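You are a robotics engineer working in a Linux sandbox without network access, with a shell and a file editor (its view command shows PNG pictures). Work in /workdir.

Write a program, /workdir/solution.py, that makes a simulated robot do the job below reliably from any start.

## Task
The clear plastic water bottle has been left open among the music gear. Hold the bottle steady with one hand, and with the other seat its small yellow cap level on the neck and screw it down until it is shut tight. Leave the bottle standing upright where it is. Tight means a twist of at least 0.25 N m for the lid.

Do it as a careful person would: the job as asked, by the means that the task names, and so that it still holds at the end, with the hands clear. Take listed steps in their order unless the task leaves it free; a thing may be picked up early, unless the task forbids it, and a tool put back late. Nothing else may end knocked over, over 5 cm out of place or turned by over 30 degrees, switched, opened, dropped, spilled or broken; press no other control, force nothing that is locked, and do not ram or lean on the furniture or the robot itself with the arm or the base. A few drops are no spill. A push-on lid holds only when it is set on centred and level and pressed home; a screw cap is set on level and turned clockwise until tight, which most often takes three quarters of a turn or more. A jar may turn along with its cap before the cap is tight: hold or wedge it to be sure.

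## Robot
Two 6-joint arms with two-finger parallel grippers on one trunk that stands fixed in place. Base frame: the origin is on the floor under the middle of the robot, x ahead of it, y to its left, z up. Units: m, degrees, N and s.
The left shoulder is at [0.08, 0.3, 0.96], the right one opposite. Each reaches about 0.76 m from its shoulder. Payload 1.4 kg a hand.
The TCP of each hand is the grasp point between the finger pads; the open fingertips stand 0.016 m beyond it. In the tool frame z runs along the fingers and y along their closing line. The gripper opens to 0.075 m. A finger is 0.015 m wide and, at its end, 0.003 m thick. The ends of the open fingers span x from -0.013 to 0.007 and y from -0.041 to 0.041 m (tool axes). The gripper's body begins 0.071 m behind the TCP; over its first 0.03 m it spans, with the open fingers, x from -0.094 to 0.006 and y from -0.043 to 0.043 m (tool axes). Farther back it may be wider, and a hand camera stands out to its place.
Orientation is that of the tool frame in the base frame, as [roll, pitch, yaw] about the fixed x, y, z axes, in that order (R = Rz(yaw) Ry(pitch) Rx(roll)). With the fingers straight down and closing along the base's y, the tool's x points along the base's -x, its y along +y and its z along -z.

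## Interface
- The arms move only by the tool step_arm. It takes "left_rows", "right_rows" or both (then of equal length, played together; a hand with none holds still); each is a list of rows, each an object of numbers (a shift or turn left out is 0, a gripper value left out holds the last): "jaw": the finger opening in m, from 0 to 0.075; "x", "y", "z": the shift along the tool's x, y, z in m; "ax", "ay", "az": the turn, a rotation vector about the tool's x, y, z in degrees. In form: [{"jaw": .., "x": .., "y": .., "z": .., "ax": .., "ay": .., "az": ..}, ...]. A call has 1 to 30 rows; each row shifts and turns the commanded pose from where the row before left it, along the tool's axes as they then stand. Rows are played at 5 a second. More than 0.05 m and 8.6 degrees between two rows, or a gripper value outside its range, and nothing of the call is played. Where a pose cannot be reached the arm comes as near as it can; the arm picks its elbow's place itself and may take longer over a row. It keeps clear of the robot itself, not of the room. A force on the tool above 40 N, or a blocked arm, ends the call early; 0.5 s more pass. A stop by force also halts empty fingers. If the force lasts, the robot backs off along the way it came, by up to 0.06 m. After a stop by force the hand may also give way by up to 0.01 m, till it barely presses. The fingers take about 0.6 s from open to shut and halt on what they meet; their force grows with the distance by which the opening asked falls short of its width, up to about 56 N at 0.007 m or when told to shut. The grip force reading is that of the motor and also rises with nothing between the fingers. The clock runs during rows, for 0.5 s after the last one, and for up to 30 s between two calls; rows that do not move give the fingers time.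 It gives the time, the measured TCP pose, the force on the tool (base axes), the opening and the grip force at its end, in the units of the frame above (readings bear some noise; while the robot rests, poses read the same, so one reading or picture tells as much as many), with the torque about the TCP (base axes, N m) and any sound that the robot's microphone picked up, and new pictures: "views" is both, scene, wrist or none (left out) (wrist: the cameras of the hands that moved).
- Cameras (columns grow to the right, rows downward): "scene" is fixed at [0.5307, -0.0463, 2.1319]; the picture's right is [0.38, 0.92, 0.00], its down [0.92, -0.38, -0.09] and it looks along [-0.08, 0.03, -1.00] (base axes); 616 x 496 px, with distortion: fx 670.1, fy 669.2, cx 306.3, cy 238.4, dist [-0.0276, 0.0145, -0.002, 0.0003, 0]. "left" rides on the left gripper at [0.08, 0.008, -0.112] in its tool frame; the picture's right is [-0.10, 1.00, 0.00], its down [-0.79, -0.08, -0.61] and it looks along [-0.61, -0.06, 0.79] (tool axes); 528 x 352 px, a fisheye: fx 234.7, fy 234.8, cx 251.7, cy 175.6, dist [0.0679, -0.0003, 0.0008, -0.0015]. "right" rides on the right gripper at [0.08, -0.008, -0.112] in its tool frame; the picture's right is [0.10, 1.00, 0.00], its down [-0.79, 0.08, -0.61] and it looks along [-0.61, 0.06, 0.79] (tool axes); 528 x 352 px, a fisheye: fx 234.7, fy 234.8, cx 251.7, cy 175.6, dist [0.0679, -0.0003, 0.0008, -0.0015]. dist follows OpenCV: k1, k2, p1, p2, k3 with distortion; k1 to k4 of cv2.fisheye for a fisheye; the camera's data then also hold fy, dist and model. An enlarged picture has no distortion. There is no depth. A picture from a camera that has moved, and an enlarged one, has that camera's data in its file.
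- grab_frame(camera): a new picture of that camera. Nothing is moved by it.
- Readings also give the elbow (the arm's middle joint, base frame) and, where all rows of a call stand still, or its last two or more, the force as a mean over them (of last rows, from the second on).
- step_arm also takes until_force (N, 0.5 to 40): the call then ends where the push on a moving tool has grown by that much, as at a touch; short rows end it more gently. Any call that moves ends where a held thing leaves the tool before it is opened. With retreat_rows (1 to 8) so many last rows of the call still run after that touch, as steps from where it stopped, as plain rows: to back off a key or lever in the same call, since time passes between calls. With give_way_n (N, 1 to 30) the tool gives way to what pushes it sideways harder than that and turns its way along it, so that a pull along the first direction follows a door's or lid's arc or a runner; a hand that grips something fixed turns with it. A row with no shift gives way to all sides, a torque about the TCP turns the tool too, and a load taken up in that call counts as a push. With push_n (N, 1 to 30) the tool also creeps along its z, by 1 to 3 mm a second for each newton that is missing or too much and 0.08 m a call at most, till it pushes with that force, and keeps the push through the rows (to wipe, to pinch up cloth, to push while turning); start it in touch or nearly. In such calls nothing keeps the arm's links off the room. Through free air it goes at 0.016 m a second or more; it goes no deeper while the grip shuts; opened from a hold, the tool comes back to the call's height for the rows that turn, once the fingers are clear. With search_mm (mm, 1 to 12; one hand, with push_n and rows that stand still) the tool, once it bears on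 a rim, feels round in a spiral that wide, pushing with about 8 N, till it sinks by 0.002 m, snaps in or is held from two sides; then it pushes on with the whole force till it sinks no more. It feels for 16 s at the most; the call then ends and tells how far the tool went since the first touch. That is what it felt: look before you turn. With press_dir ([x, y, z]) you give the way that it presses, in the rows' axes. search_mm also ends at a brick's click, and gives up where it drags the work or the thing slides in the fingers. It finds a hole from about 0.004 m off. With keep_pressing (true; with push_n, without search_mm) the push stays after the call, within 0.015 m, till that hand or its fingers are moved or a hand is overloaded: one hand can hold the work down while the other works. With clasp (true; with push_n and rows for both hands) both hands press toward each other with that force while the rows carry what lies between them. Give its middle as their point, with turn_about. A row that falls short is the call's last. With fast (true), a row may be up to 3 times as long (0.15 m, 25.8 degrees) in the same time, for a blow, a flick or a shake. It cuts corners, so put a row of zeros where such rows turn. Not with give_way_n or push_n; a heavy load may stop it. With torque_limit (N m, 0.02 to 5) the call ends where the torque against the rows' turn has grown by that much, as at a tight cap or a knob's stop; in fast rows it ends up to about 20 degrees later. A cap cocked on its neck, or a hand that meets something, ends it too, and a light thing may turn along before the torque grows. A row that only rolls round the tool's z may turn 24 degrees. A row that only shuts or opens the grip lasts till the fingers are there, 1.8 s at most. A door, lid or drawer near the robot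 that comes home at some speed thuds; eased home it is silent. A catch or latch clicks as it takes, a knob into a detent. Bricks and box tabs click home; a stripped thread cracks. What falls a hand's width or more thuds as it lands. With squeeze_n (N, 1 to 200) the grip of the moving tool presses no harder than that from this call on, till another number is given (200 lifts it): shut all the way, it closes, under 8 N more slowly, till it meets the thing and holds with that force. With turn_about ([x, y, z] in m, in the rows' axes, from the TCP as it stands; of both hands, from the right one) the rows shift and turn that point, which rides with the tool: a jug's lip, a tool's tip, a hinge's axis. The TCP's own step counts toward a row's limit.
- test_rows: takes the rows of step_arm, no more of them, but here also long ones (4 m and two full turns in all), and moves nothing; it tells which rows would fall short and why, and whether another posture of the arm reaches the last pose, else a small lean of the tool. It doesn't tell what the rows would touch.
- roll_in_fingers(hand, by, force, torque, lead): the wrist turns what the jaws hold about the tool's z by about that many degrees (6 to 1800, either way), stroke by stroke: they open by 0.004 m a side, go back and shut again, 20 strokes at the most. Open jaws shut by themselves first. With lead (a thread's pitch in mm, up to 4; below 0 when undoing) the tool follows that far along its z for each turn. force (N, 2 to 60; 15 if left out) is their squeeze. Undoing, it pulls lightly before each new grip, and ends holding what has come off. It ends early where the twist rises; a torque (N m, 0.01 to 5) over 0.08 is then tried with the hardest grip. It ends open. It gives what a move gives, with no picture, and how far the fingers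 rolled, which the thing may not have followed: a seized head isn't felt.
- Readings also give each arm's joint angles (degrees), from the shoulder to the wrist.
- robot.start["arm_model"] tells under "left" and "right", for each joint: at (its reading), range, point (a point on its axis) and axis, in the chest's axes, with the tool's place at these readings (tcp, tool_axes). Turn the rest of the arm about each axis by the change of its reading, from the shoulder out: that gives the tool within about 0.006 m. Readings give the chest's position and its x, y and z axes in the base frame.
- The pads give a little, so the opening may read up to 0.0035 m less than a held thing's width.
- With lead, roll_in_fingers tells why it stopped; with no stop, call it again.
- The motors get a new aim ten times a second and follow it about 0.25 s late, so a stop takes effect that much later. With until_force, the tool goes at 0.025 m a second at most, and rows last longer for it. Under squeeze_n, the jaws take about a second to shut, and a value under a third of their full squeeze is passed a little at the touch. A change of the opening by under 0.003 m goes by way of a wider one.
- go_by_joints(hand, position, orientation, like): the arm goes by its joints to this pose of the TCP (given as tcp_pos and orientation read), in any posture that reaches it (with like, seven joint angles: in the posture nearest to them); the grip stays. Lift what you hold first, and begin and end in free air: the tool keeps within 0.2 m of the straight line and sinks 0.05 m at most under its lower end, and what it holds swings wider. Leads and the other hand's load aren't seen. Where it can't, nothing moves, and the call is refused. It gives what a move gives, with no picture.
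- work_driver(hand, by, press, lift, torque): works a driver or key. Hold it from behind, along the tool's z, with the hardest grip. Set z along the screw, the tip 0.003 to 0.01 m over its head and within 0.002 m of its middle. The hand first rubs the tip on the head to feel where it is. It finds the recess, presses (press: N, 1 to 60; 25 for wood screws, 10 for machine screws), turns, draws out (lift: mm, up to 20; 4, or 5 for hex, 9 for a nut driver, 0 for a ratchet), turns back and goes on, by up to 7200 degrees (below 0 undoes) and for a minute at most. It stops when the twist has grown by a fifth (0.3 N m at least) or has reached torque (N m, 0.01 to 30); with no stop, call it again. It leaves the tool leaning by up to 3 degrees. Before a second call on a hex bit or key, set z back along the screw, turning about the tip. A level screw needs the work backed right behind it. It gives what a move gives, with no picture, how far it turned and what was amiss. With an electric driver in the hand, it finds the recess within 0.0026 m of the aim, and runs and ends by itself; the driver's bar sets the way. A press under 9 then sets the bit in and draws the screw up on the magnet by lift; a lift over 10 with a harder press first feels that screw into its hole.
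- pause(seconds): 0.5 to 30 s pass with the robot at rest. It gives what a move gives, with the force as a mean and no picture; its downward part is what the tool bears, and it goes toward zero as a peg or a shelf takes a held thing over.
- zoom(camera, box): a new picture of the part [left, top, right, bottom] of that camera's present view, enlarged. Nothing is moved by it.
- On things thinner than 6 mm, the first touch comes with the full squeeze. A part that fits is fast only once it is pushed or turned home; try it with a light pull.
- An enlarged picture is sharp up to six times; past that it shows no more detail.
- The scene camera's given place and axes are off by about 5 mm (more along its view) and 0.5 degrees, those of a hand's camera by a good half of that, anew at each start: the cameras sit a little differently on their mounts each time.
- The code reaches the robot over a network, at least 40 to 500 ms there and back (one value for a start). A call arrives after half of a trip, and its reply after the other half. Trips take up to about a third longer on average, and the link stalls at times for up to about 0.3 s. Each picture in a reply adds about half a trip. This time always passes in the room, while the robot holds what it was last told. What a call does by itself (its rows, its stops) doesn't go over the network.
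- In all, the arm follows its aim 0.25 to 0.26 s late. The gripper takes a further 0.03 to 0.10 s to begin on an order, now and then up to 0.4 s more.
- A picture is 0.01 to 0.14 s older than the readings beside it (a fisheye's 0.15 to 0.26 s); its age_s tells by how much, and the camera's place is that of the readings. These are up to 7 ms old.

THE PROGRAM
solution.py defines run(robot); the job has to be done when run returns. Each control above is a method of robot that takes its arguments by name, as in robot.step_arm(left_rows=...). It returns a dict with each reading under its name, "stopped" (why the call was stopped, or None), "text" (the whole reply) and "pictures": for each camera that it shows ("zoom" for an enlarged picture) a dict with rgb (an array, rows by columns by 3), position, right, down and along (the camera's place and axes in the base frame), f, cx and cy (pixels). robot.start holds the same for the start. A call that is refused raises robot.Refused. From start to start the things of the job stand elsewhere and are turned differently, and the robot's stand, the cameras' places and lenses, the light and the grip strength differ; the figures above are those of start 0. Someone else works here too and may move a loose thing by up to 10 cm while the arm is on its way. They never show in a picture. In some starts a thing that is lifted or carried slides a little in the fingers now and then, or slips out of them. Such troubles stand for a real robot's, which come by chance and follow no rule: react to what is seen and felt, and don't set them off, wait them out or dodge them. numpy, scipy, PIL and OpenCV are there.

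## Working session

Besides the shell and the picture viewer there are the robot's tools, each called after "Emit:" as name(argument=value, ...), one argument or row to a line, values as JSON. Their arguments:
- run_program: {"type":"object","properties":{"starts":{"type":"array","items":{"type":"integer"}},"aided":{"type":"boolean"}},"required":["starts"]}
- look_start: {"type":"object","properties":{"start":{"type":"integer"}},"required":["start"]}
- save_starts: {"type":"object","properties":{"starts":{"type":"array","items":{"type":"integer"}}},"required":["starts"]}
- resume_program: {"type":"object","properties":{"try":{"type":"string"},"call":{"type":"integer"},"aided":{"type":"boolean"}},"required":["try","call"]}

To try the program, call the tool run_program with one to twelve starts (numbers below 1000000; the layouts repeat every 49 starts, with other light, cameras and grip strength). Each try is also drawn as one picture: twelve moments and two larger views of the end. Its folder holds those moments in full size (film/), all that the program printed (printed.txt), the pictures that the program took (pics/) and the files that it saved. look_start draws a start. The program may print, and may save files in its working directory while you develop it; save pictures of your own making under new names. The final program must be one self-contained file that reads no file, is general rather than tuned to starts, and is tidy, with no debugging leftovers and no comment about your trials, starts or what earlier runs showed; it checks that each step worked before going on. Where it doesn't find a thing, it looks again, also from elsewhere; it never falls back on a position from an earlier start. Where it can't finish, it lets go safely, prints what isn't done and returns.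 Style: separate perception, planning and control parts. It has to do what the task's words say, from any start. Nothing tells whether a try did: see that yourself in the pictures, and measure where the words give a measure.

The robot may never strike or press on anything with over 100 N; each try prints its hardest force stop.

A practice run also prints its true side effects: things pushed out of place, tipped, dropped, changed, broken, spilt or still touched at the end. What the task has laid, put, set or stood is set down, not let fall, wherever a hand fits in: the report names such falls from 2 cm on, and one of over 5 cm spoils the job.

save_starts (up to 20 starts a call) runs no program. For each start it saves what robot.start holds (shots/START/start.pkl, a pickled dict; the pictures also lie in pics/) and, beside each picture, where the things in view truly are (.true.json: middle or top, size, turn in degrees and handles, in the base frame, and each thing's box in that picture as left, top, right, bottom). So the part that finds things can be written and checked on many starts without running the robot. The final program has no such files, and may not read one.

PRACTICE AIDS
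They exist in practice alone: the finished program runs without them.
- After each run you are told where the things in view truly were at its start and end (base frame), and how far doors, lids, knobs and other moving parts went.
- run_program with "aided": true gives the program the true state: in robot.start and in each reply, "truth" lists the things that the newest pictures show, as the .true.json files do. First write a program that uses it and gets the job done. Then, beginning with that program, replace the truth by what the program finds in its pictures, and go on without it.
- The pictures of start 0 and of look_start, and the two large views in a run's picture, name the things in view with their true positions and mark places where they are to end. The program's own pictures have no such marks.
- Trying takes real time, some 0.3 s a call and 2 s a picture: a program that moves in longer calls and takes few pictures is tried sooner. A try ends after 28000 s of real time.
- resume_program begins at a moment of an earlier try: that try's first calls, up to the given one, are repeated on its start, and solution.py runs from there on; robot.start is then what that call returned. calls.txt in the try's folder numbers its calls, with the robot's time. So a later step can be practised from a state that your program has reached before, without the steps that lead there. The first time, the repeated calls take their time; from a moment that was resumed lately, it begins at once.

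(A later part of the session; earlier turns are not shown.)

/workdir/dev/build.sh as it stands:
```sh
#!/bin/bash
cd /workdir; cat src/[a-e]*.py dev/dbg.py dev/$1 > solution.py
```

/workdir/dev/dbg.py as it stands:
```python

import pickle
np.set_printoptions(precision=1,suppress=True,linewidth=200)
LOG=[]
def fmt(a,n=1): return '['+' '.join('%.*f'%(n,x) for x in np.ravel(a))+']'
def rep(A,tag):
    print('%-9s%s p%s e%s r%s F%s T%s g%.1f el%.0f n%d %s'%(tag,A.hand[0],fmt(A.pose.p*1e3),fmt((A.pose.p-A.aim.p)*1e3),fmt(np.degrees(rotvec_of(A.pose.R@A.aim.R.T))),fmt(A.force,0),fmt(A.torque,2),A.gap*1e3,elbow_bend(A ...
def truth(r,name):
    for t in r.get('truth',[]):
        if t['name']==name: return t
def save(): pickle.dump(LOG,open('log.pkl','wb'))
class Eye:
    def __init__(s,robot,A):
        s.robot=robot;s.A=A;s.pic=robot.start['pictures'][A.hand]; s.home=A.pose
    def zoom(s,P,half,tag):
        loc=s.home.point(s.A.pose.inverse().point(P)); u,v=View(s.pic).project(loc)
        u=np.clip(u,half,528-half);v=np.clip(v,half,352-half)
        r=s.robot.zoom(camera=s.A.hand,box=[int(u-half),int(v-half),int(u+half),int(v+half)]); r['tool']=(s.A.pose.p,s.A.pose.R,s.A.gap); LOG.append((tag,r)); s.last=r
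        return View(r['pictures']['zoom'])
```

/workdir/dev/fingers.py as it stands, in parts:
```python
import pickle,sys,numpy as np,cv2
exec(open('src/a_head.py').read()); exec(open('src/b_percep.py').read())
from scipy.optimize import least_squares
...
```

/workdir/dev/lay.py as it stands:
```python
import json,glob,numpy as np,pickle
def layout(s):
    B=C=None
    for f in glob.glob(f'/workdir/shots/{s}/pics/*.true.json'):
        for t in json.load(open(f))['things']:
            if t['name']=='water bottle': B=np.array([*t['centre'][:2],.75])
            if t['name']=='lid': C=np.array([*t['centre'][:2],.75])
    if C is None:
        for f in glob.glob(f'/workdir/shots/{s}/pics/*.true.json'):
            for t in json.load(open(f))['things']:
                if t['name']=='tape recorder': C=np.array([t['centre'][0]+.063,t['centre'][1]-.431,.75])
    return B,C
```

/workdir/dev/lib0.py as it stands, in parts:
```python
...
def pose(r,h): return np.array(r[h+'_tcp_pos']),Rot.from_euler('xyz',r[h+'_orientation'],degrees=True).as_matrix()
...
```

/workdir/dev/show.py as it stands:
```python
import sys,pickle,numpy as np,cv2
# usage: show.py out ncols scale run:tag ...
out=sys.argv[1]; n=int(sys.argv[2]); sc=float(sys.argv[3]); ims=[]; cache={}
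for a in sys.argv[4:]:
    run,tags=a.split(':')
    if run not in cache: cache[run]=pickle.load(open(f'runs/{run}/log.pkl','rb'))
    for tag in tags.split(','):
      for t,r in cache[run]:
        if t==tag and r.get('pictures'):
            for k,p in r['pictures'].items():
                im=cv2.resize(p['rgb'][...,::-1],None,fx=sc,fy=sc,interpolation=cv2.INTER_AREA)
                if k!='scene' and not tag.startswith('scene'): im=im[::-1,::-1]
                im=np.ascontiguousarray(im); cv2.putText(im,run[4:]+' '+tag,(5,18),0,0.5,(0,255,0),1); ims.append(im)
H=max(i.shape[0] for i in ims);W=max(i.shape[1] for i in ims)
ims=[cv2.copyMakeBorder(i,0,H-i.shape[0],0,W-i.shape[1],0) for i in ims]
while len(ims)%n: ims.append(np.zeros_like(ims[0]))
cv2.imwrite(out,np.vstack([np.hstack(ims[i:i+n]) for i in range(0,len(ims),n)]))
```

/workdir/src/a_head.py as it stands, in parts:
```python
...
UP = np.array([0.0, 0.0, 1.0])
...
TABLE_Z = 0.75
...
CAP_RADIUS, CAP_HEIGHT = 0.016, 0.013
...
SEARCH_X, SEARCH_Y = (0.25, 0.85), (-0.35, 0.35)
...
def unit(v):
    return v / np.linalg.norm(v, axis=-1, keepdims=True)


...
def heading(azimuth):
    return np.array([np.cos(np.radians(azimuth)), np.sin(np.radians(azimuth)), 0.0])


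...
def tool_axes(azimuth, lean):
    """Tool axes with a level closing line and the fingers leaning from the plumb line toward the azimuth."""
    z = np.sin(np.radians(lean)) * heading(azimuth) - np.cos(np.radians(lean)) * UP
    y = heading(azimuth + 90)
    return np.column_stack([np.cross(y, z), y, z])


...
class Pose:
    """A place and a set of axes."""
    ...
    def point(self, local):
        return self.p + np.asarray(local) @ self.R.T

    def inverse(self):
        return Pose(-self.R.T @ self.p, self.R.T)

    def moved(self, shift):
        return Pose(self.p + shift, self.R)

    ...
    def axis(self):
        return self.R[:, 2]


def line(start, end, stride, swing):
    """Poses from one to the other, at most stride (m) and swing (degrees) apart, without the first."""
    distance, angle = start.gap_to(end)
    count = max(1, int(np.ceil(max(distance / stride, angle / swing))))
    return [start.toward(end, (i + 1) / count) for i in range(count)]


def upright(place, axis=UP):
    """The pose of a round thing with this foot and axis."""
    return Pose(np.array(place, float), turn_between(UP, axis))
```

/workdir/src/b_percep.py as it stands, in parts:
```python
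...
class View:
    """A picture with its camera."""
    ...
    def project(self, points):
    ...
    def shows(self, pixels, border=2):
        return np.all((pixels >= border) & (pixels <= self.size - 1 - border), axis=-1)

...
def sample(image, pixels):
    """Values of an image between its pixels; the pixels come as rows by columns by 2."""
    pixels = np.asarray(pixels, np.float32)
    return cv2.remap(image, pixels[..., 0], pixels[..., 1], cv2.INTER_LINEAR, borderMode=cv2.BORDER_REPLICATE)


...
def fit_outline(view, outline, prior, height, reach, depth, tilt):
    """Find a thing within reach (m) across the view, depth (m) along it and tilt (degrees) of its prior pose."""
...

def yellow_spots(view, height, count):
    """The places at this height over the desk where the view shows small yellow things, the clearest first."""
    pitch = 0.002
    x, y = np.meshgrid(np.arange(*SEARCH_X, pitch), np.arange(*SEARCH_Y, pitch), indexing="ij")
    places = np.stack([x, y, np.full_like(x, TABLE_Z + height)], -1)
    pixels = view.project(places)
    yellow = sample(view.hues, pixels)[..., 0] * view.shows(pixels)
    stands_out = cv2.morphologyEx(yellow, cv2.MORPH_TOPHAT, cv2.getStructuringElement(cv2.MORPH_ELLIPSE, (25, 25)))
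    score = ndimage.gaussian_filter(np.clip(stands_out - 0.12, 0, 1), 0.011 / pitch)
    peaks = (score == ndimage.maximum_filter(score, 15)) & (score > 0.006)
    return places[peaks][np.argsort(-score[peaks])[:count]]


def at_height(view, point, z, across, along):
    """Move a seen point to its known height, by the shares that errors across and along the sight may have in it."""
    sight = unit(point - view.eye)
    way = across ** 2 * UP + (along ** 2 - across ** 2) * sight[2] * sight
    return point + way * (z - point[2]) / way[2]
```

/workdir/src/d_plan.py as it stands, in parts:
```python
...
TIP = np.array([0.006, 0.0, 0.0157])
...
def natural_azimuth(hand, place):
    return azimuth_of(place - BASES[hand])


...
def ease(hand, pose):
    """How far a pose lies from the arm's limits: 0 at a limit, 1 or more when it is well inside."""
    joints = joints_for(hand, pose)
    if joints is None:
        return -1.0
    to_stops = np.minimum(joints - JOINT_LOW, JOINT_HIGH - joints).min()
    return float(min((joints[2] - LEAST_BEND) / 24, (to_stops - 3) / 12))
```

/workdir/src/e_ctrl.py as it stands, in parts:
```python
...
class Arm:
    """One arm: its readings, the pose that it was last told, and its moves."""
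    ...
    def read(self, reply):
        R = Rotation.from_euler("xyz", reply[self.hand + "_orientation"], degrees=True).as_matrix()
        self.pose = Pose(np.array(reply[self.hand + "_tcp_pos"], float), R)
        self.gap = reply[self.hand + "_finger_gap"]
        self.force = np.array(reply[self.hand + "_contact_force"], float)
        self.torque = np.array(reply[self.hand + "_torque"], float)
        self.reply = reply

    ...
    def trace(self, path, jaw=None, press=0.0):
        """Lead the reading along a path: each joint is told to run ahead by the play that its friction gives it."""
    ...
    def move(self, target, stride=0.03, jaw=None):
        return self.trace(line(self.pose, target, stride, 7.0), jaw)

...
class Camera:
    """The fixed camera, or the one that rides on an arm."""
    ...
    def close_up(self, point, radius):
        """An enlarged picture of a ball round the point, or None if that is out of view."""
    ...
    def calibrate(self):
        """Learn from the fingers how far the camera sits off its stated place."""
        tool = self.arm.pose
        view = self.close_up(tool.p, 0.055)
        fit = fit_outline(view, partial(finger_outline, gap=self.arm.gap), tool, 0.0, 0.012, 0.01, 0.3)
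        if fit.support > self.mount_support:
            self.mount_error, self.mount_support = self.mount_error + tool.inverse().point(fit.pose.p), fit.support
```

View /workdir/dev/m1.png

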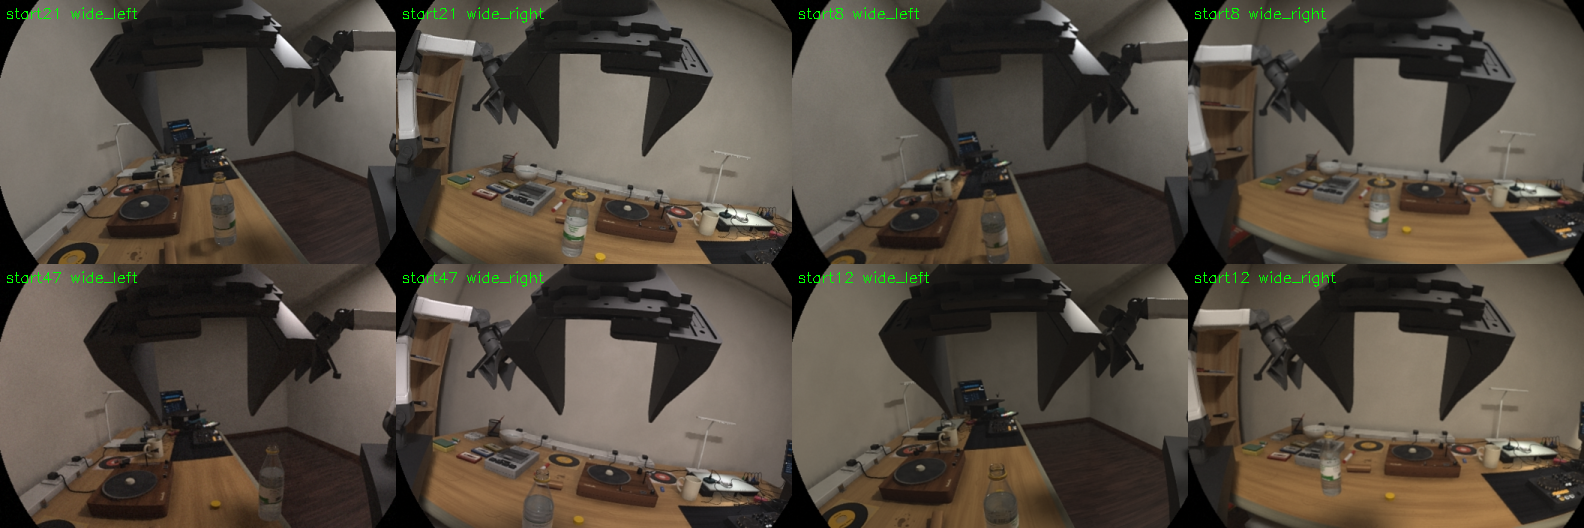

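View /workdir/dev/t.png

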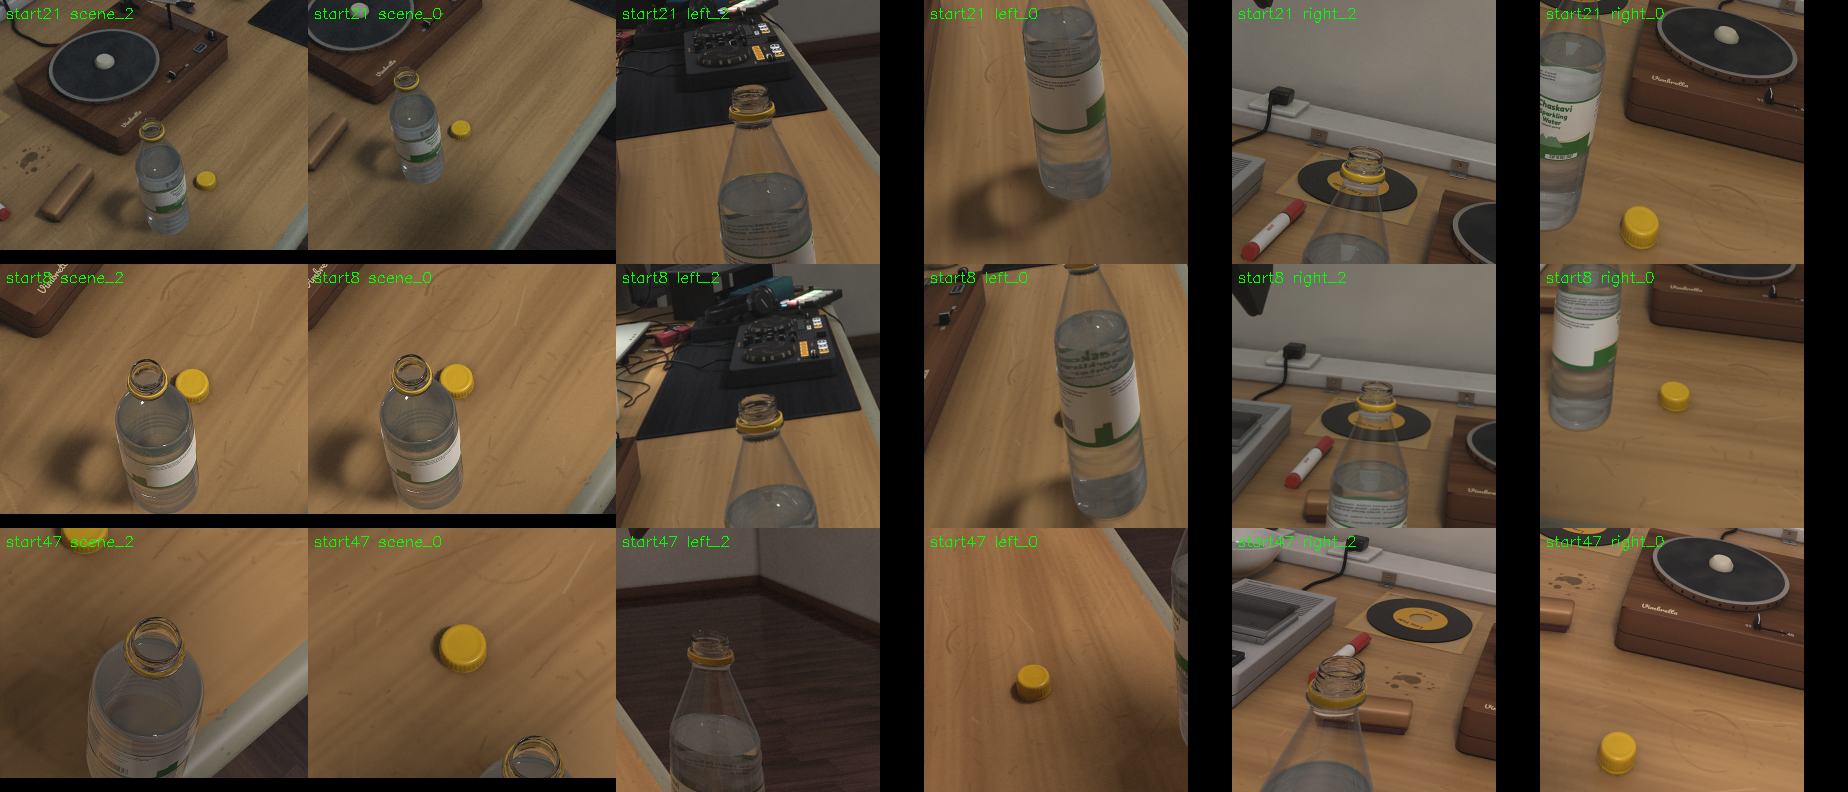

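```bash
cd /workdir && python - <<'EOF'
p='src/b_percep.py'; s=open(p).read()
a=s.index('def yellow_spots'); b=s.index('def at_height')
s=s[:a]+'''def yellow_spots(view, height, width, count):
    """Places at this height over the desk where the view shows yellow things of up to this width, clearest first."""
    pitch = 0.0015
    x, y = np.meshgrid(np.arange(*SEARCH_X, pitch), np.arange(*SEARCH_Y, pitch), indexing="ij")
    places = np.stack([x, y, np.full_like(x, TABLE_Z + height)], -1)
    pixels = view.project(places)
    seen = view.shows(pixels)
    if not seen.any():
        return places[seen]
    yellow = sample(view.hues, pixels)[..., 0] * seen
    disc = cv2.getStructuringElement(cv2.MORPH_ELLIPSE, (int(width / pitch) | 1,) * 2)
    ground = np.maximum(cv2.morphologyEx(yellow, cv2.MORPH_OPEN, disc), np.percentile(yellow[seen], 80))
    score = ndimage.gaussian_filter(np.clip(yellow - ground - 0.1, 0, 0.7), 0.012 / pitch)
    peaks = (score == ndimage.maximum_filter(score, 21)) & (score > 0.003)
    return places[peaks][np.argsort(-score[peaks])[:count]]


'''+s[b:]
open(p,'w').write(s)
EOF
cat > dev/t_search.py <<'EOF'
import sys,pickle,time; sys.path.insert(0,'dev')
for f in ('a_head','b_percep'): exec(open(f'src/{f}.py').read())
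from lay import layout
np.set_printoptions(precision=1,suppress=True,linewidth=200)
def test(v,B,C):
    o=[]
    for P,h,w in ((B,.2,.018),(C,.0065,.05)):
        c=yellow_spots(v,h,w,12); d=np.hypot(*(c-P)[:,:2].T)
        o.append('n%2d r%d e%3.0f'%(len(c),d.argmin(),d.min()*1e3) if len(c) else 'none')
    return ' '.join(o)
for s in (21,42,8,47,20,12):
    L=dict(pickle.load(open(f'runs/015_start{s}/log.pkl','rb'))); B,C=layout(s)
    print(s,*[t+' '+test(View(list(L[t]['pictures'].values())[0]),B,C)+' |' for t in ('scene_all','wide_scene','wide_left','wide_right')])
for s in range(60):
    B,C=layout(s); st=pickle.load(open(f'shots/{s}/start.pkl','rb')); v=View(st['pictures']['scene']); o=[]
    print('%2d'%s,'f%.0f'%v.focal[0],test(v,B,C),end=' | ' if s%5<4 else '\n')
EOF
time python dev/t_search.py
```

```text
21 scene_all n 5 r1 e 21 n 5 r0 e  9 | wide_scene n 3 r1 e112 n 2 r0 e 10 | wide_left n 4 r3 e 22 n 2 r1 e 48 | wide_right n 5 r3 e 91 n 3 r0 e 71 |
42 scene_all n 6 r1 e 11 n 2 r0 e 14 | wide_scene n 6 r1 e 11 n 2 r0 e 14 | wide_left n 7 r2 e 23 n 3 r0 e 27 | wide_right n 1 r0 e203 n 1 r0 e 53 |
8 scene_all n 3 r1 e  3 n 2 r0 e 11 | wide_scene n 1 r0 e 30 n 1 r0 e 12 | wide_left n 3 r2 e 60 n 3 r0 e 97 | wide_right n 4 r2 e 56 n 2 r0 e 31 |
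47 scene_all n 3 r2 e  9 n 4 r0 e  5 | wide_scene n 5 r1 e 74 n 3 r0 e  5 | wide_left n 7 r4 e 40 n 2 r0 e 24 | wide_right n 6 r4 e 36 n 4 r0 e 84 |
20 scene_all n 2 r1 e  9 n 3 r0 e  7 | wide_scene n 5 r4 e 82 n 4 r0 e  7 | wide_left n 4 r2 e233 n 2 r0 e 49 | wide_right n 5 r0 e 14 n 2 r0 e 41 |
12 scene_all n 3 r0 e 13 n 4 r0 e 11 | wide_scene n 3 r2 e113 n 2 r0 e 10 | wide_left n 2 r0 e 15 n 3 r1 e 62 | wide_right n 4 r3 e136 n 2 r0 e  8 |
 0 f670 n 5 r4 e 79 n 4 r0 e 16 |  1 f670 n 1 r0 e164 n 1 r0 e  2 |  2 f670 n 4 r3 e 12 n 2 r0 e  5 |  3 f260 n 3 r0 e 63 n 1 r0 e 10 |  4 f670 n 6 r2 e 12 n 5 r0 e  4
 5 f259 n 2 r1 e133 n 2 r0 e  4 |  6 f274 n 2 r1 e 33 n 1 r0 e 12 |  7 f670 n 5 r2 e 91 n 2 r0 e 18 |  8 f670 n 1 r0 e 30 n 1 r0 e 11 |  9 f670 n 4 r0 e 11 n 3 r0 e  8
10 f670 n 6 r2 e 11 n 2 r0 e  5 | 11 f670 n 1 r0 e126 n 1 r0 e  7 | 12 f290 n 3 r2 e113 n 2 r0 e 10 | 13 f670 n 1 r0 e150 n 1 r0 e 12 | 14 f670 n 2 r1 e 17 n 2 r0 e  6
15 f670 n 6 r5 e  6 n 2 r0 e 25 | 16 f670 n 1 r0 e139 n 1 r0 e  7 | 17 f670 n 1 r0 e178 n 1 r0 e 18 | 18 f670 n 1 r0 e120 n 1 r0 e  5 | 19 f670 n 1 r0 e 69 n 1 r0 e  6
20 f670 n 5 r4 e 83 n 4 r0 e  7 | 21 f243 n 4 r3 e112 n 2 r0 e 10 | 22 f670 n 2 r1 e 91 n 1 r0 e  6 | 23 f670 n 6 r5 e 13 n 3 r0 e 12 | 24 f670 n 4 r3 e 10 n 4 r0 e 10
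25 f262 n 5 r4 e 13 n 4 r0 e  7 | 26 f670 n 4 r0 e 12 n 2 r0 e  3 | 27 f305 n 4 r3 e  9 n 3 r0 e 20 | 28 f670 n 2 r0 e 81 n 4 r0 e  7 | 29 f665 none n 2 r0 e  4
30 f308 n 5 r2 e 15 n 3 r0 e 15 | 31 f670 n 1 r0 e153 n 1 r0 e 10 | 32 f670 n 2 r1 e110 n 1 r0 e 11 | 33 f303 n 5 r2 e  9 n 3 r0 e 12 | 34 f670 n 1 r0 e174 n 1 r0 e 10
35 f670 n 3 r2 e 10 n 3 r0 e 10 | 36 f296 n 4 r3 e 20 n 3 r0 e 14 | 37 f670 n 1 r0 e 96 n 2 r0 e  9 | 38 f670 n 2 r0 e101 n 2 r0 e  6 | 39 f670 n 1 r0 e117 n 2 r0 e  7
40 f670 n 4 r2 e 16 n 3 r0 e  5 | 41 f670 n 3 r2 e111 n 2 r0 e  7 | 42 f670 n 4 r1 e 11 n 2 r0 e167 | 43 f670 n 2 r1 e105 n 3 r0 e 10 | 44 f670 n 4 r3 e  5 n 3 r0 e  9
45 f267 n 4 r2 e 21 n 3 r0 e  7 | 46 f315 n 4 r2 e 20 n 3 r0 e  7 | 47 f670 n 5 r2 e  8 n 5 r0 e  5 | 48 f670 n 2 r0 e144 n 2 r0 e 12 | 49 f670 n 2 r0 e 95 n 1 r0 e 15
50 f670 n 1 r0 e156 n 1 r0 e  9 | 51 f670 n 2 r1 e134 n 1 r0 e  5 | 52 f326 n 4 r3 e 11 n 3 r0 e  5 | 53 f670 n 2 r1 e  7 n 2 r0 e  8 | 54 f248 n 3 r0 e143 n 2 r0 e  9
55 f272 n 3 r1 e 37 n 2 r0 e  7 | 56 f670 n 4 r3 e 99 n 2 r0 e  3 | 57 f670 n 2 r0 e 91 n 2 r0 e  8 | 58 f670 n 6 r2 e 12 n 3 r0 e  7 | 59 f286 n 4 r0 e 38 n 2 r0 e 17
real	0m7.372s
user	0m6.468s
sys	0m0.612s
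```

```bash
cd /workdir && cat > dev/e11.py <<'EOF'
def run(robot):
  try: go(robot)
  finally: save()
def touch_pose(cap,az,lean,up=0):
    R=cap.R@tool_axes(az,lean); return Pose(cap.point((CAP_HEIGHT+up)*UP-.002*heading(az))-R@TIP,R)
def go(robot):
    st=robot.start; LOG.append(('start',st))
    B=np.array(truth(st,'water bottle')['centre']); t=truth(st,'lid'); C=np.array(t['centre']); B[2]=C[2]=0.75
    h='right' if B[1]>0 else 'left'; sg=-1 if h=='right' else 1
    A=Arm(robot,h); cam=Camera(robot,h,A)
    A.move(A.pose.moved(.1*UP),.045); A.move(Pose(np.array([.38,sg*.27,1.10]),tool_axes(0,62)),.045,jaw=.055); cam.calibrate(); print(cam.mount_support,cam.mount_error)
    az=natural_azimuth(h,C)-sg*15; hd=heading(az); side=heading(az+sg*90); lean=55
    T=touch_pose(upright(C),az,lean); print('ease',ease(h,T))
    A.move(T.moved(.27*UP-.09*hd+.02*side),jaw=0); rep(A,'hover'); A.move(T.moved(.04*UP-.02*hd+.015*side),.02); rep(A,'look')
    def see(tag,prior,reach=.02):
        v=cam.close_up(prior.point(.01*UP),.03); LOG.append((tag,cam.last)); f=fit_outline(v,cap_outline,prior,.006,reach,reach*.7,5)
        t=truth(cam.last,'lid'); b=truth(cam.last,'water bottle')
        print(tag,'%.2f'%f.support,fmt(f.pose.p*1e3),fmt(np.degrees(f.pose.axis[:2])),'in tool',fmt(A.pose.inverse().point(f.pose.point(.013*UP))*1e3),t and (t['centre'],t['tilt']),b and b['centre']); return upright(f.pose.p,f.pose.axis)
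    cap=see('look',upright(C+.01*UP))
    A.move(touch_pose(cap,az,lean,.012),.01); rep(A,'near'); cap=see('near',cap,.006)
    T=touch_pose(cap,az,lean); A.move(T,.004); rep(A,'touch'); see('touch',cap,.006)
    A.trace([T],press=.008); rep(A,'press'); see('press',cap,.006)
    way=unit(side*.8-hd*.6)
    for i in (1,2,3,4):
        A.trace(line(T.moved(way*.02*(i-1)),T.moved(way*.02*i),.004,5),press=.008); rep(A,'drag'); see('drag%d'%i,cap.moved(way*.02*i),.01)
    A.move(A.pose.moved(.03*UP),.01); see('up',cap.moved(way*.08),.02)
EOF
dev/build.sh e11.py
```

```text
(no output)
```

Emit:
run_program(
  starts=[19,20],
  aided=true,
)

```text
start 19: the program ran to its end; ended at 26 s after 22 calls; force stops 0; side effects: none; picture: runs/016_start19/film.png
truly, at the start (base frame, m): water bottle middle [0.611, 0.055, 0.856], turned 135.0 degrees; tape record key middle [0.514, 0.412, 0.793], slid to -0.0 (shut 0.0, open 0.002); tape play key middle [0.537, 0.39, 0.793], slid to -0.0 (shut 0.0, open 0.002); tape rewind key middle [0.559, 0.367, 0.793], slid to -0.0 (shut 0.0, open 0.002); tape stop key middle [0.582, 0.344, 0.793], slid to -0.0 (shut 0.0, open 0.002); cassette middle [0.424, 0.509, 0.756], turned -37.0 degrees; tape recorder lid middle [0.606, 0.436, 0.807], turned to -0.0 degrees (shut 0.0, open 100.0); tape recorder middle [0.622, 0.453, 0.778], turned -45.0 degrees; cassette middle [0.491, 0.576, 0.756], turned -46.0 degrees; velvet record brush middle [0.7, 0.233, 0.763], turned -35.0 degrees; sponge middle [0.301, 0.612, 0.766]; marker pen middle [0.732, 0.371, 0.759], turned 40.0 degrees; top desk drawers desk drawer middle [0.495, 0.255, 0.504], slid to 0.0 (shut 0.0, open 0.385); cassette middle [0.559, 0.643, 0.756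], turned -55.0 degrees; rechargeable battery middle [0.34, 0.681, 0.757], turned -5.0 degrees; lid middle [0.686, 0.021, 0.756], turned -45.0 degrees
truly, at the end (base frame, m): water bottle middle [0.611, 0.055, 0.856], turned 135.0 degrees; lid middle [0.686, 0.021, 0.756], turned -45.0 degrees; tape record key middle [0.514, 0.412, 0.793], slid to -0.0 (shut 0.0, open 0.002); tape play key middle [0.537, 0.39, 0.793], slid to -0.0 (shut 0.0, open 0.002); tape rewind key middle [0.559, 0.367, 0.793], slid to -0.0 (shut 0.0, open 0.002); tape stop key middle [0.582, 0.344, 0.793], slid to -0.0 (shut 0.0, open 0.002); speed switch middle [0.889, 0.047, 0.806], slid to 0.0 (shut 0.0, open 0.03); cassette middle [0.424, 0.509, 0.756], turned -37.0 degrees; tape recorder lid middle [0.606, 0.436, 0.807], turned to -0.0 degrees (shut 0.0, open 100.0); tape recorder middle [0.622, 0.453, 0.778], turned -45.0 degrees; velvet record brush middle [0.7, 0.233, 0.763], turned -35.0 degrees; record player volume knob middle [0.984, -0.037, 0.808], turned to -140.0 degrees (shut -140.0, open 140.0); cassette middle [0.491, 0.576, 0.756], turned -46.0 degrees; record player middle [0.962, 0.127, 0.804], turned -45.0 degrees; platter middle [0.939, 0.161, 0.807], turned to -0.0 degrees (shut 0.0, open 360.0); sponge middle [0.301, 0.612, 0.766]
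truly, parts that move: tape record key slides from 0 (shut) to 2 (open) mm: -0 at the start, -0 to -0 on the way, -0 at the end; tape play key slides from 0 (shut) to 2 (open) mm: -0 at the start, -0 to -0 on the way, -0 at the end; tape rewind key slides from 0 (shut) to 2 (open) mm: -0 at the start, -0 to -0 on the way, -0 at the end; tape stop key slides from 0 (shut) to 2 (open) mm: -0 at the start, -0 to -0 on the way, -0 at the end; tape recorder lid turns from 0 (shut) to 100 (open) degrees: -0 at the start, -0 to -0 on the way, -0 at the end; top desk drawers desk drawer slides from 0 (shut) to 385 (open) mm: 0 at the start, 0 to 0 on the way, 0 at the end; record player volume knob turns from -140 (shut) to 140 (open) degrees: -140 at the start, -140 to -140 on the way, -140 at the end; platter turns from 0 (shut) to 360 (open) degrees: -0 at the start, -0 to -0 on the way, -0 at the end
0.986827552318573 [ 0.  0. -0.]
ease -0.07688955759349951
hover    r p[623.8 -63.0 1047.0] e[-0.6 -3.0 4.7] r[0.2 -0.6 -0.9] F[-9 -3 -4] T[0.05 -0.03 -0.03] g0.0 el27 n0 
look     r p[670.9 -12.2 816.8] e[-1.2 -2.3 4.6] r[-0.2 0.2 -0.0] F[-7 -4 1] T[-0.02 0.04 0.05] g0.0 el34 n0 
look 0.78 [687.3 29.4 755.1] [0.4 -0.0] in tool [16.3 19.8 61.0] ([0.686, 0.021, 0.756], 0) [0.611, 0.055, 0.856]
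near     r p[679.9 21.5 796.4] e[2.6 -1.1 7.9] r[0.2 -1.0 0.3] F[-8 -4 2] T[0.03 -0.14 0.05] g0.0 el15 n0 
near 0.75 [686.5 29.5 755.1] [0.0 -0.6] in tool [17.4 1.4 24.5] ([0.686, 0.021, 0.756], 0) [0.611, 0.055, 0.856]
touch    r p[681.2 22.8 783.2] e[5.9 0.0 7.1] r[0.3 -1.9 0.1] F[8 4 -1] T[-0.04 -0.02 0.00] g0.0 el19 n0 
touch 0.66 [686.6 29.5 755.7] [0.4 -0.5] in tool [7.4 1.3 15.1] ([0.686, 0.021, 0.756], 0) [0.611, 0.055, 0.856]
press    r p[681.0 23.0 782.7] e[3.3 -0.3 7.3] r[-0.0 -1.2 0.2] F[-6 -4 3] T[-0.02 -0.06 0.06] g0.0 el18 n0 
press 0.49 [685.8 29.2 753.0] [2.1 0.4] in tool [9.4 1.1 16.0] ([0.686, 0.021, 0.756], 0) [0.611, 0.055, 0.856]
drag     r p[685.8 4.1 783.0] e[4.2 3.3 3.5] r[0.5 -1.1 -0.3] F[7 3 -1] T[0.03 0.00 -0.01] g0.0 el24 n0 
drag1 0.47 [687.0 23.2 754.7] [1.6 1.2] in tool [5.1 13.4 20.2] ([0.686, 0.021, 0.757], 0) [0.611, 0.055, 0.856]
drag     r p[681.3 -17.4 770.5] e[-2.1 1.8 -8.9] r[-0.3 0.6 -0.3] F[8 3 -2] T[0.04 0.02 -0.06] g0.0 el30 n0 
drag2 0.21 [681.0 -4.9 756.0] [0.0 -0.7] in tool [-3.3 9.3 7.5] ([0.686, 0.021, 0.756], 0) [0.611, 0.055, 0.856]
drag     r p[682.0 -37.2 770.2] e[-3.1 2.0 -9.2] r[-0.2 1.0 -0.3] F[8 3 -3] T[0.02 0.05 -0.05] g0.0 el34 n0 
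drag3 0.22 [692.6 -29.4 751.6] [1.7 1.2] in tool [-3.2 -1.4 14.3] ([0.686, 0.021, 0.756], 0) [0.611, 0.055, 0.856]
drag     r p[683.9 -58.2 769.7] e[-3.0 0.9 -9.6] r[-0.2 1.0 -0.4] F[5 2 -2] T[0.04 -0.01 -0.03] g0.0 el37 n0 
drag4 0.22 [687.4 -48.0 751.5] [1.6 1.1] in tool [-1.3 5.2 11.1] ([0.686, 0.021, 0.756], 0) [0.611, 0.055, 0.856]
up 0.35 [704.1 -59.1 764.5] [4.1 3.5] in tool [0.9 -14.8 22.5] ([0.686, 0.021, 0.756], 0) [0.611, 0.055, 0.856]

start 20: the program ran to its end; ended at 37 s after 22 calls; force stops 0; side effects: none; picture: runs/016_start20/film.png
truly, at the start (base frame, m): water bottle middle [0.582, -0.117, 0.856], turned 126.0 degrees; tape record key middle [0.479, 0.306, 0.793], slid to -0.0 (shut 0.0, open 0.002); tape play key middle [0.501, 0.284, 0.793], slid to -0.0 (shut 0.0, open 0.002); tape rewind key middle [0.524, 0.261, 0.793], slid to -0.0 (shut 0.0, open 0.002); cassette middle [0.389, 0.403, 0.756], turned -37.0 degrees; tape stop key middle [0.547, 0.238, 0.793], slid to -0.0 (shut 0.0, open 0.002); tape recorder lid middle [0.57, 0.33, 0.807], turned to -0.0 degrees (shut 0.0, open 100.0); cassette middle [0.456, 0.47, 0.756], turned -46.0 degrees; tape recorder middle [0.587, 0.346, 0.778], turned -45.0 degrees; sponge middle [0.265, 0.506, 0.766]; cassette middle [0.523, 0.537, 0.756], turned -55.0 degrees; rechargeable battery middle [0.304, 0.575, 0.757], turned -5.0 degrees; marker pen middle [0.696, 0.265, 0.759], turned 40.0 degrees; velvet record brush middle [0.665, 0.127, 0.763], turned -35.0 degrees; rechargeable battery middle [0.324, 0.621, 0.757], turned -35.0 degrees; lid middle [0.651, -0.085, 0.756], turned -45.0 degrees
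truly, at the end (base frame, m): water bottle middle [0.582, -0.117, 0.856], turned 126.0 degrees; lid middle [0.651, -0.085, 0.756], turned -45.0 degrees; velvet record brush middle [0.665, 0.127, 0.763], turned -35.0 degrees; speed switch middle [0.853, -0.059, 0.806], slid to 0.0 (shut 0.0, open 0.03); platter middle [0.904, 0.055, 0.807], turned to -0.0 degrees (shut 0.0, open 360.0); tape stop key middle [0.547, 0.238, 0.793], slid to -0.0 (shut 0.0, open 0.002); record player middle [0.926, 0.021, 0.804], turned -45.0 degrees; marker pen middle [0.696, 0.265, 0.759], turned 40.0 degrees; record player start key middle [0.923, -0.117, 0.802], slid to -0.0 (shut 0.0, open 0.002); tape rewind key middle [0.524, 0.261, 0.793], slid to -0.0 (shut 0.0, open 0.002); record player volume knob middle [0.949, -0.143, 0.808], turned to -140.0 degrees (shut -140.0, open 140.0); tape play key middle [0.501, 0.284, 0.793], slid to -0.0 (shut 0.0, open 0.002); tape recorder lid middle [0.57, 0.33, 0.807], turned to -0.0 degrees (shut 0.0, open 100.0); tape recorder middle [0.587, 0.346, 0.778], turned -45.0 degrees; tape record key middle [0.479, 0.306, 0.793], slid to -0.0 (shut 0.0, open 0.002); tonearm middle [1.025, -0.036, 0.848], turned to 13.9 degrees (shut 14.0, open -2.0)
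truly, parts that move: tape record key slides from 0 (shut) to 2 (open) mm: -0 at the start, -0 to -0 on the way, -0 at the end; tape play key slides from 0 (shut) to 2 (open) mm: -0 at the start, -0 to -0 on the way, -0 at the end; tape rewind key slides from 0 (shut) to 2 (open) mm: -0 at the start, -0 to -0 on the way, -0 at the end; tape stop key slides from 0 (shut) to 2 (open) mm: -0 at the start, -0 to -0 on the way, -0 at the end; tape recorder lid turns from 0 (shut) to 100 (open) degrees: -0 at the start, -0 to -0 on the way, -0 at the end; speed switch slides from 0 (shut) to 30 (open) mm: 0 at the start, 0 to 0 on the way, 0 at the end; platter turns from 0 (shut) to 360 (open) degrees: -0 at the start, -0 to -0 on the way, -0 at the end; record player start key slides from 0 (shut) to 2 (open) mm: -0 at the start, -0 to -0 on the way, -0 at the end
1.0 [ 0. -0. -0.]
ease -0.16981811600002597
hover    l p[597.8 5.4 1042.9] e[-0.3 3.5 0.7] r[-0.1 -0.0 0.6] F[-12 6 -6] T[-0.03 -0.11 0.03] g0.0 el25 n0 
look     l p[639.3 -50.5 817.2] e[-1.0 2.3 5.0] r[0.1 0.1 -0.3] F[-8 6 2] T[-0.01 0.02 -0.09] g0.0 el33 n0 
look 0.77 [652.4 -95.7 764.4] [-3.2 -0.3] in tool [8.2 -20.7 57.4] ([0.651, -0.085, 0.756], 0) [0.582, -0.117, 0.856]
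near     l p[641.7 -87.5 803.8] e[0.8 0.6 6.6] r[-0.4 -0.5 -0.3] F[-8 4 1] T[-0.04 -0.06 -0.04] g0.0 el24 n0 
near 0.76 [652.4 -95.1 765.1] [-3.6 0.3] in tool [15.1 1.3 24.3] ([0.651, -0.085, 0.756], 0) [0.582, -0.117, 0.856]
touch    l p[644.4 -86.5 796.8] e[2.2 -3.0 13.9] r[-0.4 -0.9 -0.3] F[1 -0 1] T[0.03 0.08 -0.05] g0.0 el25 n0 
touch 0.77 [652.9 -93.4 764.7] [-3.7 0.2] in tool [10.7 0.2 18.8] ([0.651, -0.085, 0.756], 0) [0.582, -0.117, 0.856]
press    l p[646.0 -86.7 793.4] e[5.2 -1.2 18.5] r[-0.9 -1.3 0.2] F[3 -2 2] T[-0.02 0.13 0.00] g0.0 el25 n0 
press 0.73 [651.9 -93.8 764.6] [-3.7 0.1] in tool [8.9 -1.7 15.6] ([0.651, -0.085, 0.756], 0) [0.582, -0.117, 0.856]
drag     l p[651.4 -70.1 791.9] e[2.7 -4.0 2.9] r[-0.7 -0.9 -0.0] F[8 -5 -2] T[0.01 0.05 0.04] g0.0 el30 n0 
drag1 0.74 [653.0 -91.5 765.4] [-3.7 0.1] in tool [2.5 -14.4 20.6] ([0.651, -0.085, 0.757], 0) [0.582, -0.117, 0.856]
drag     l p[650.1 -47.6 779.4] e[-2.5 -1.2 -9.5] r[0.3 0.8 0.0] F[14 -7 -4] T[0.03 0.09 0.04] g0.0 el35 n0 
drag2 0.23 [663.2 -56.3 763.7] [-3.5 -0.2] in tool [-5.6 3.2 13.9] ([0.651, -0.085, 0.756], 0) [0.582, -0.117, 0.856]
drag     l p[653.6 -27.9 779.3] e[-2.8 -1.2 -9.6] r[0.2 1.0 -0.0] F[10 -6 -4] T[-0.01 0.02 0.06] g0.0 el39 n0 
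drag3 0.20 [671.1 -32.4 764.0] [-3.7 -0.0] in tool [-5.6 9.3 13.7] ([0.651, -0.085, 0.756], 0) [0.582, -0.117, 0.856]
drag     l p[658.0 -7.5 778.6] e[-2.2 -0.4 -10.2] r[0.4 1.0 0.1] F[8 -3 -2] T[-0.02 0.07 0.06] g0.0 el41 n0 
drag4 0.19 [665.8 -18.4 763.0] [-3.5 -0.7] in tool [-4.9 -2.4 12.2] ([0.651, -0.085, 0.756], 0) [0.582, -0.117, 0.856]
up 0.31 [650.3 -23.9 781.2] [-1.6 -2.3] in tool [2.2 -17.9 11.9] ([0.651, -0.085, 0.756], 0) [0.582, -0.117, 0.856]
```

```bash
cd /workdir && python dev/show.py dev/t.png 5 0.6 016_start19:look,near,touch,press,drag1 016_start20:look,near,touch,press,drag1
```

```text
(no output)
```

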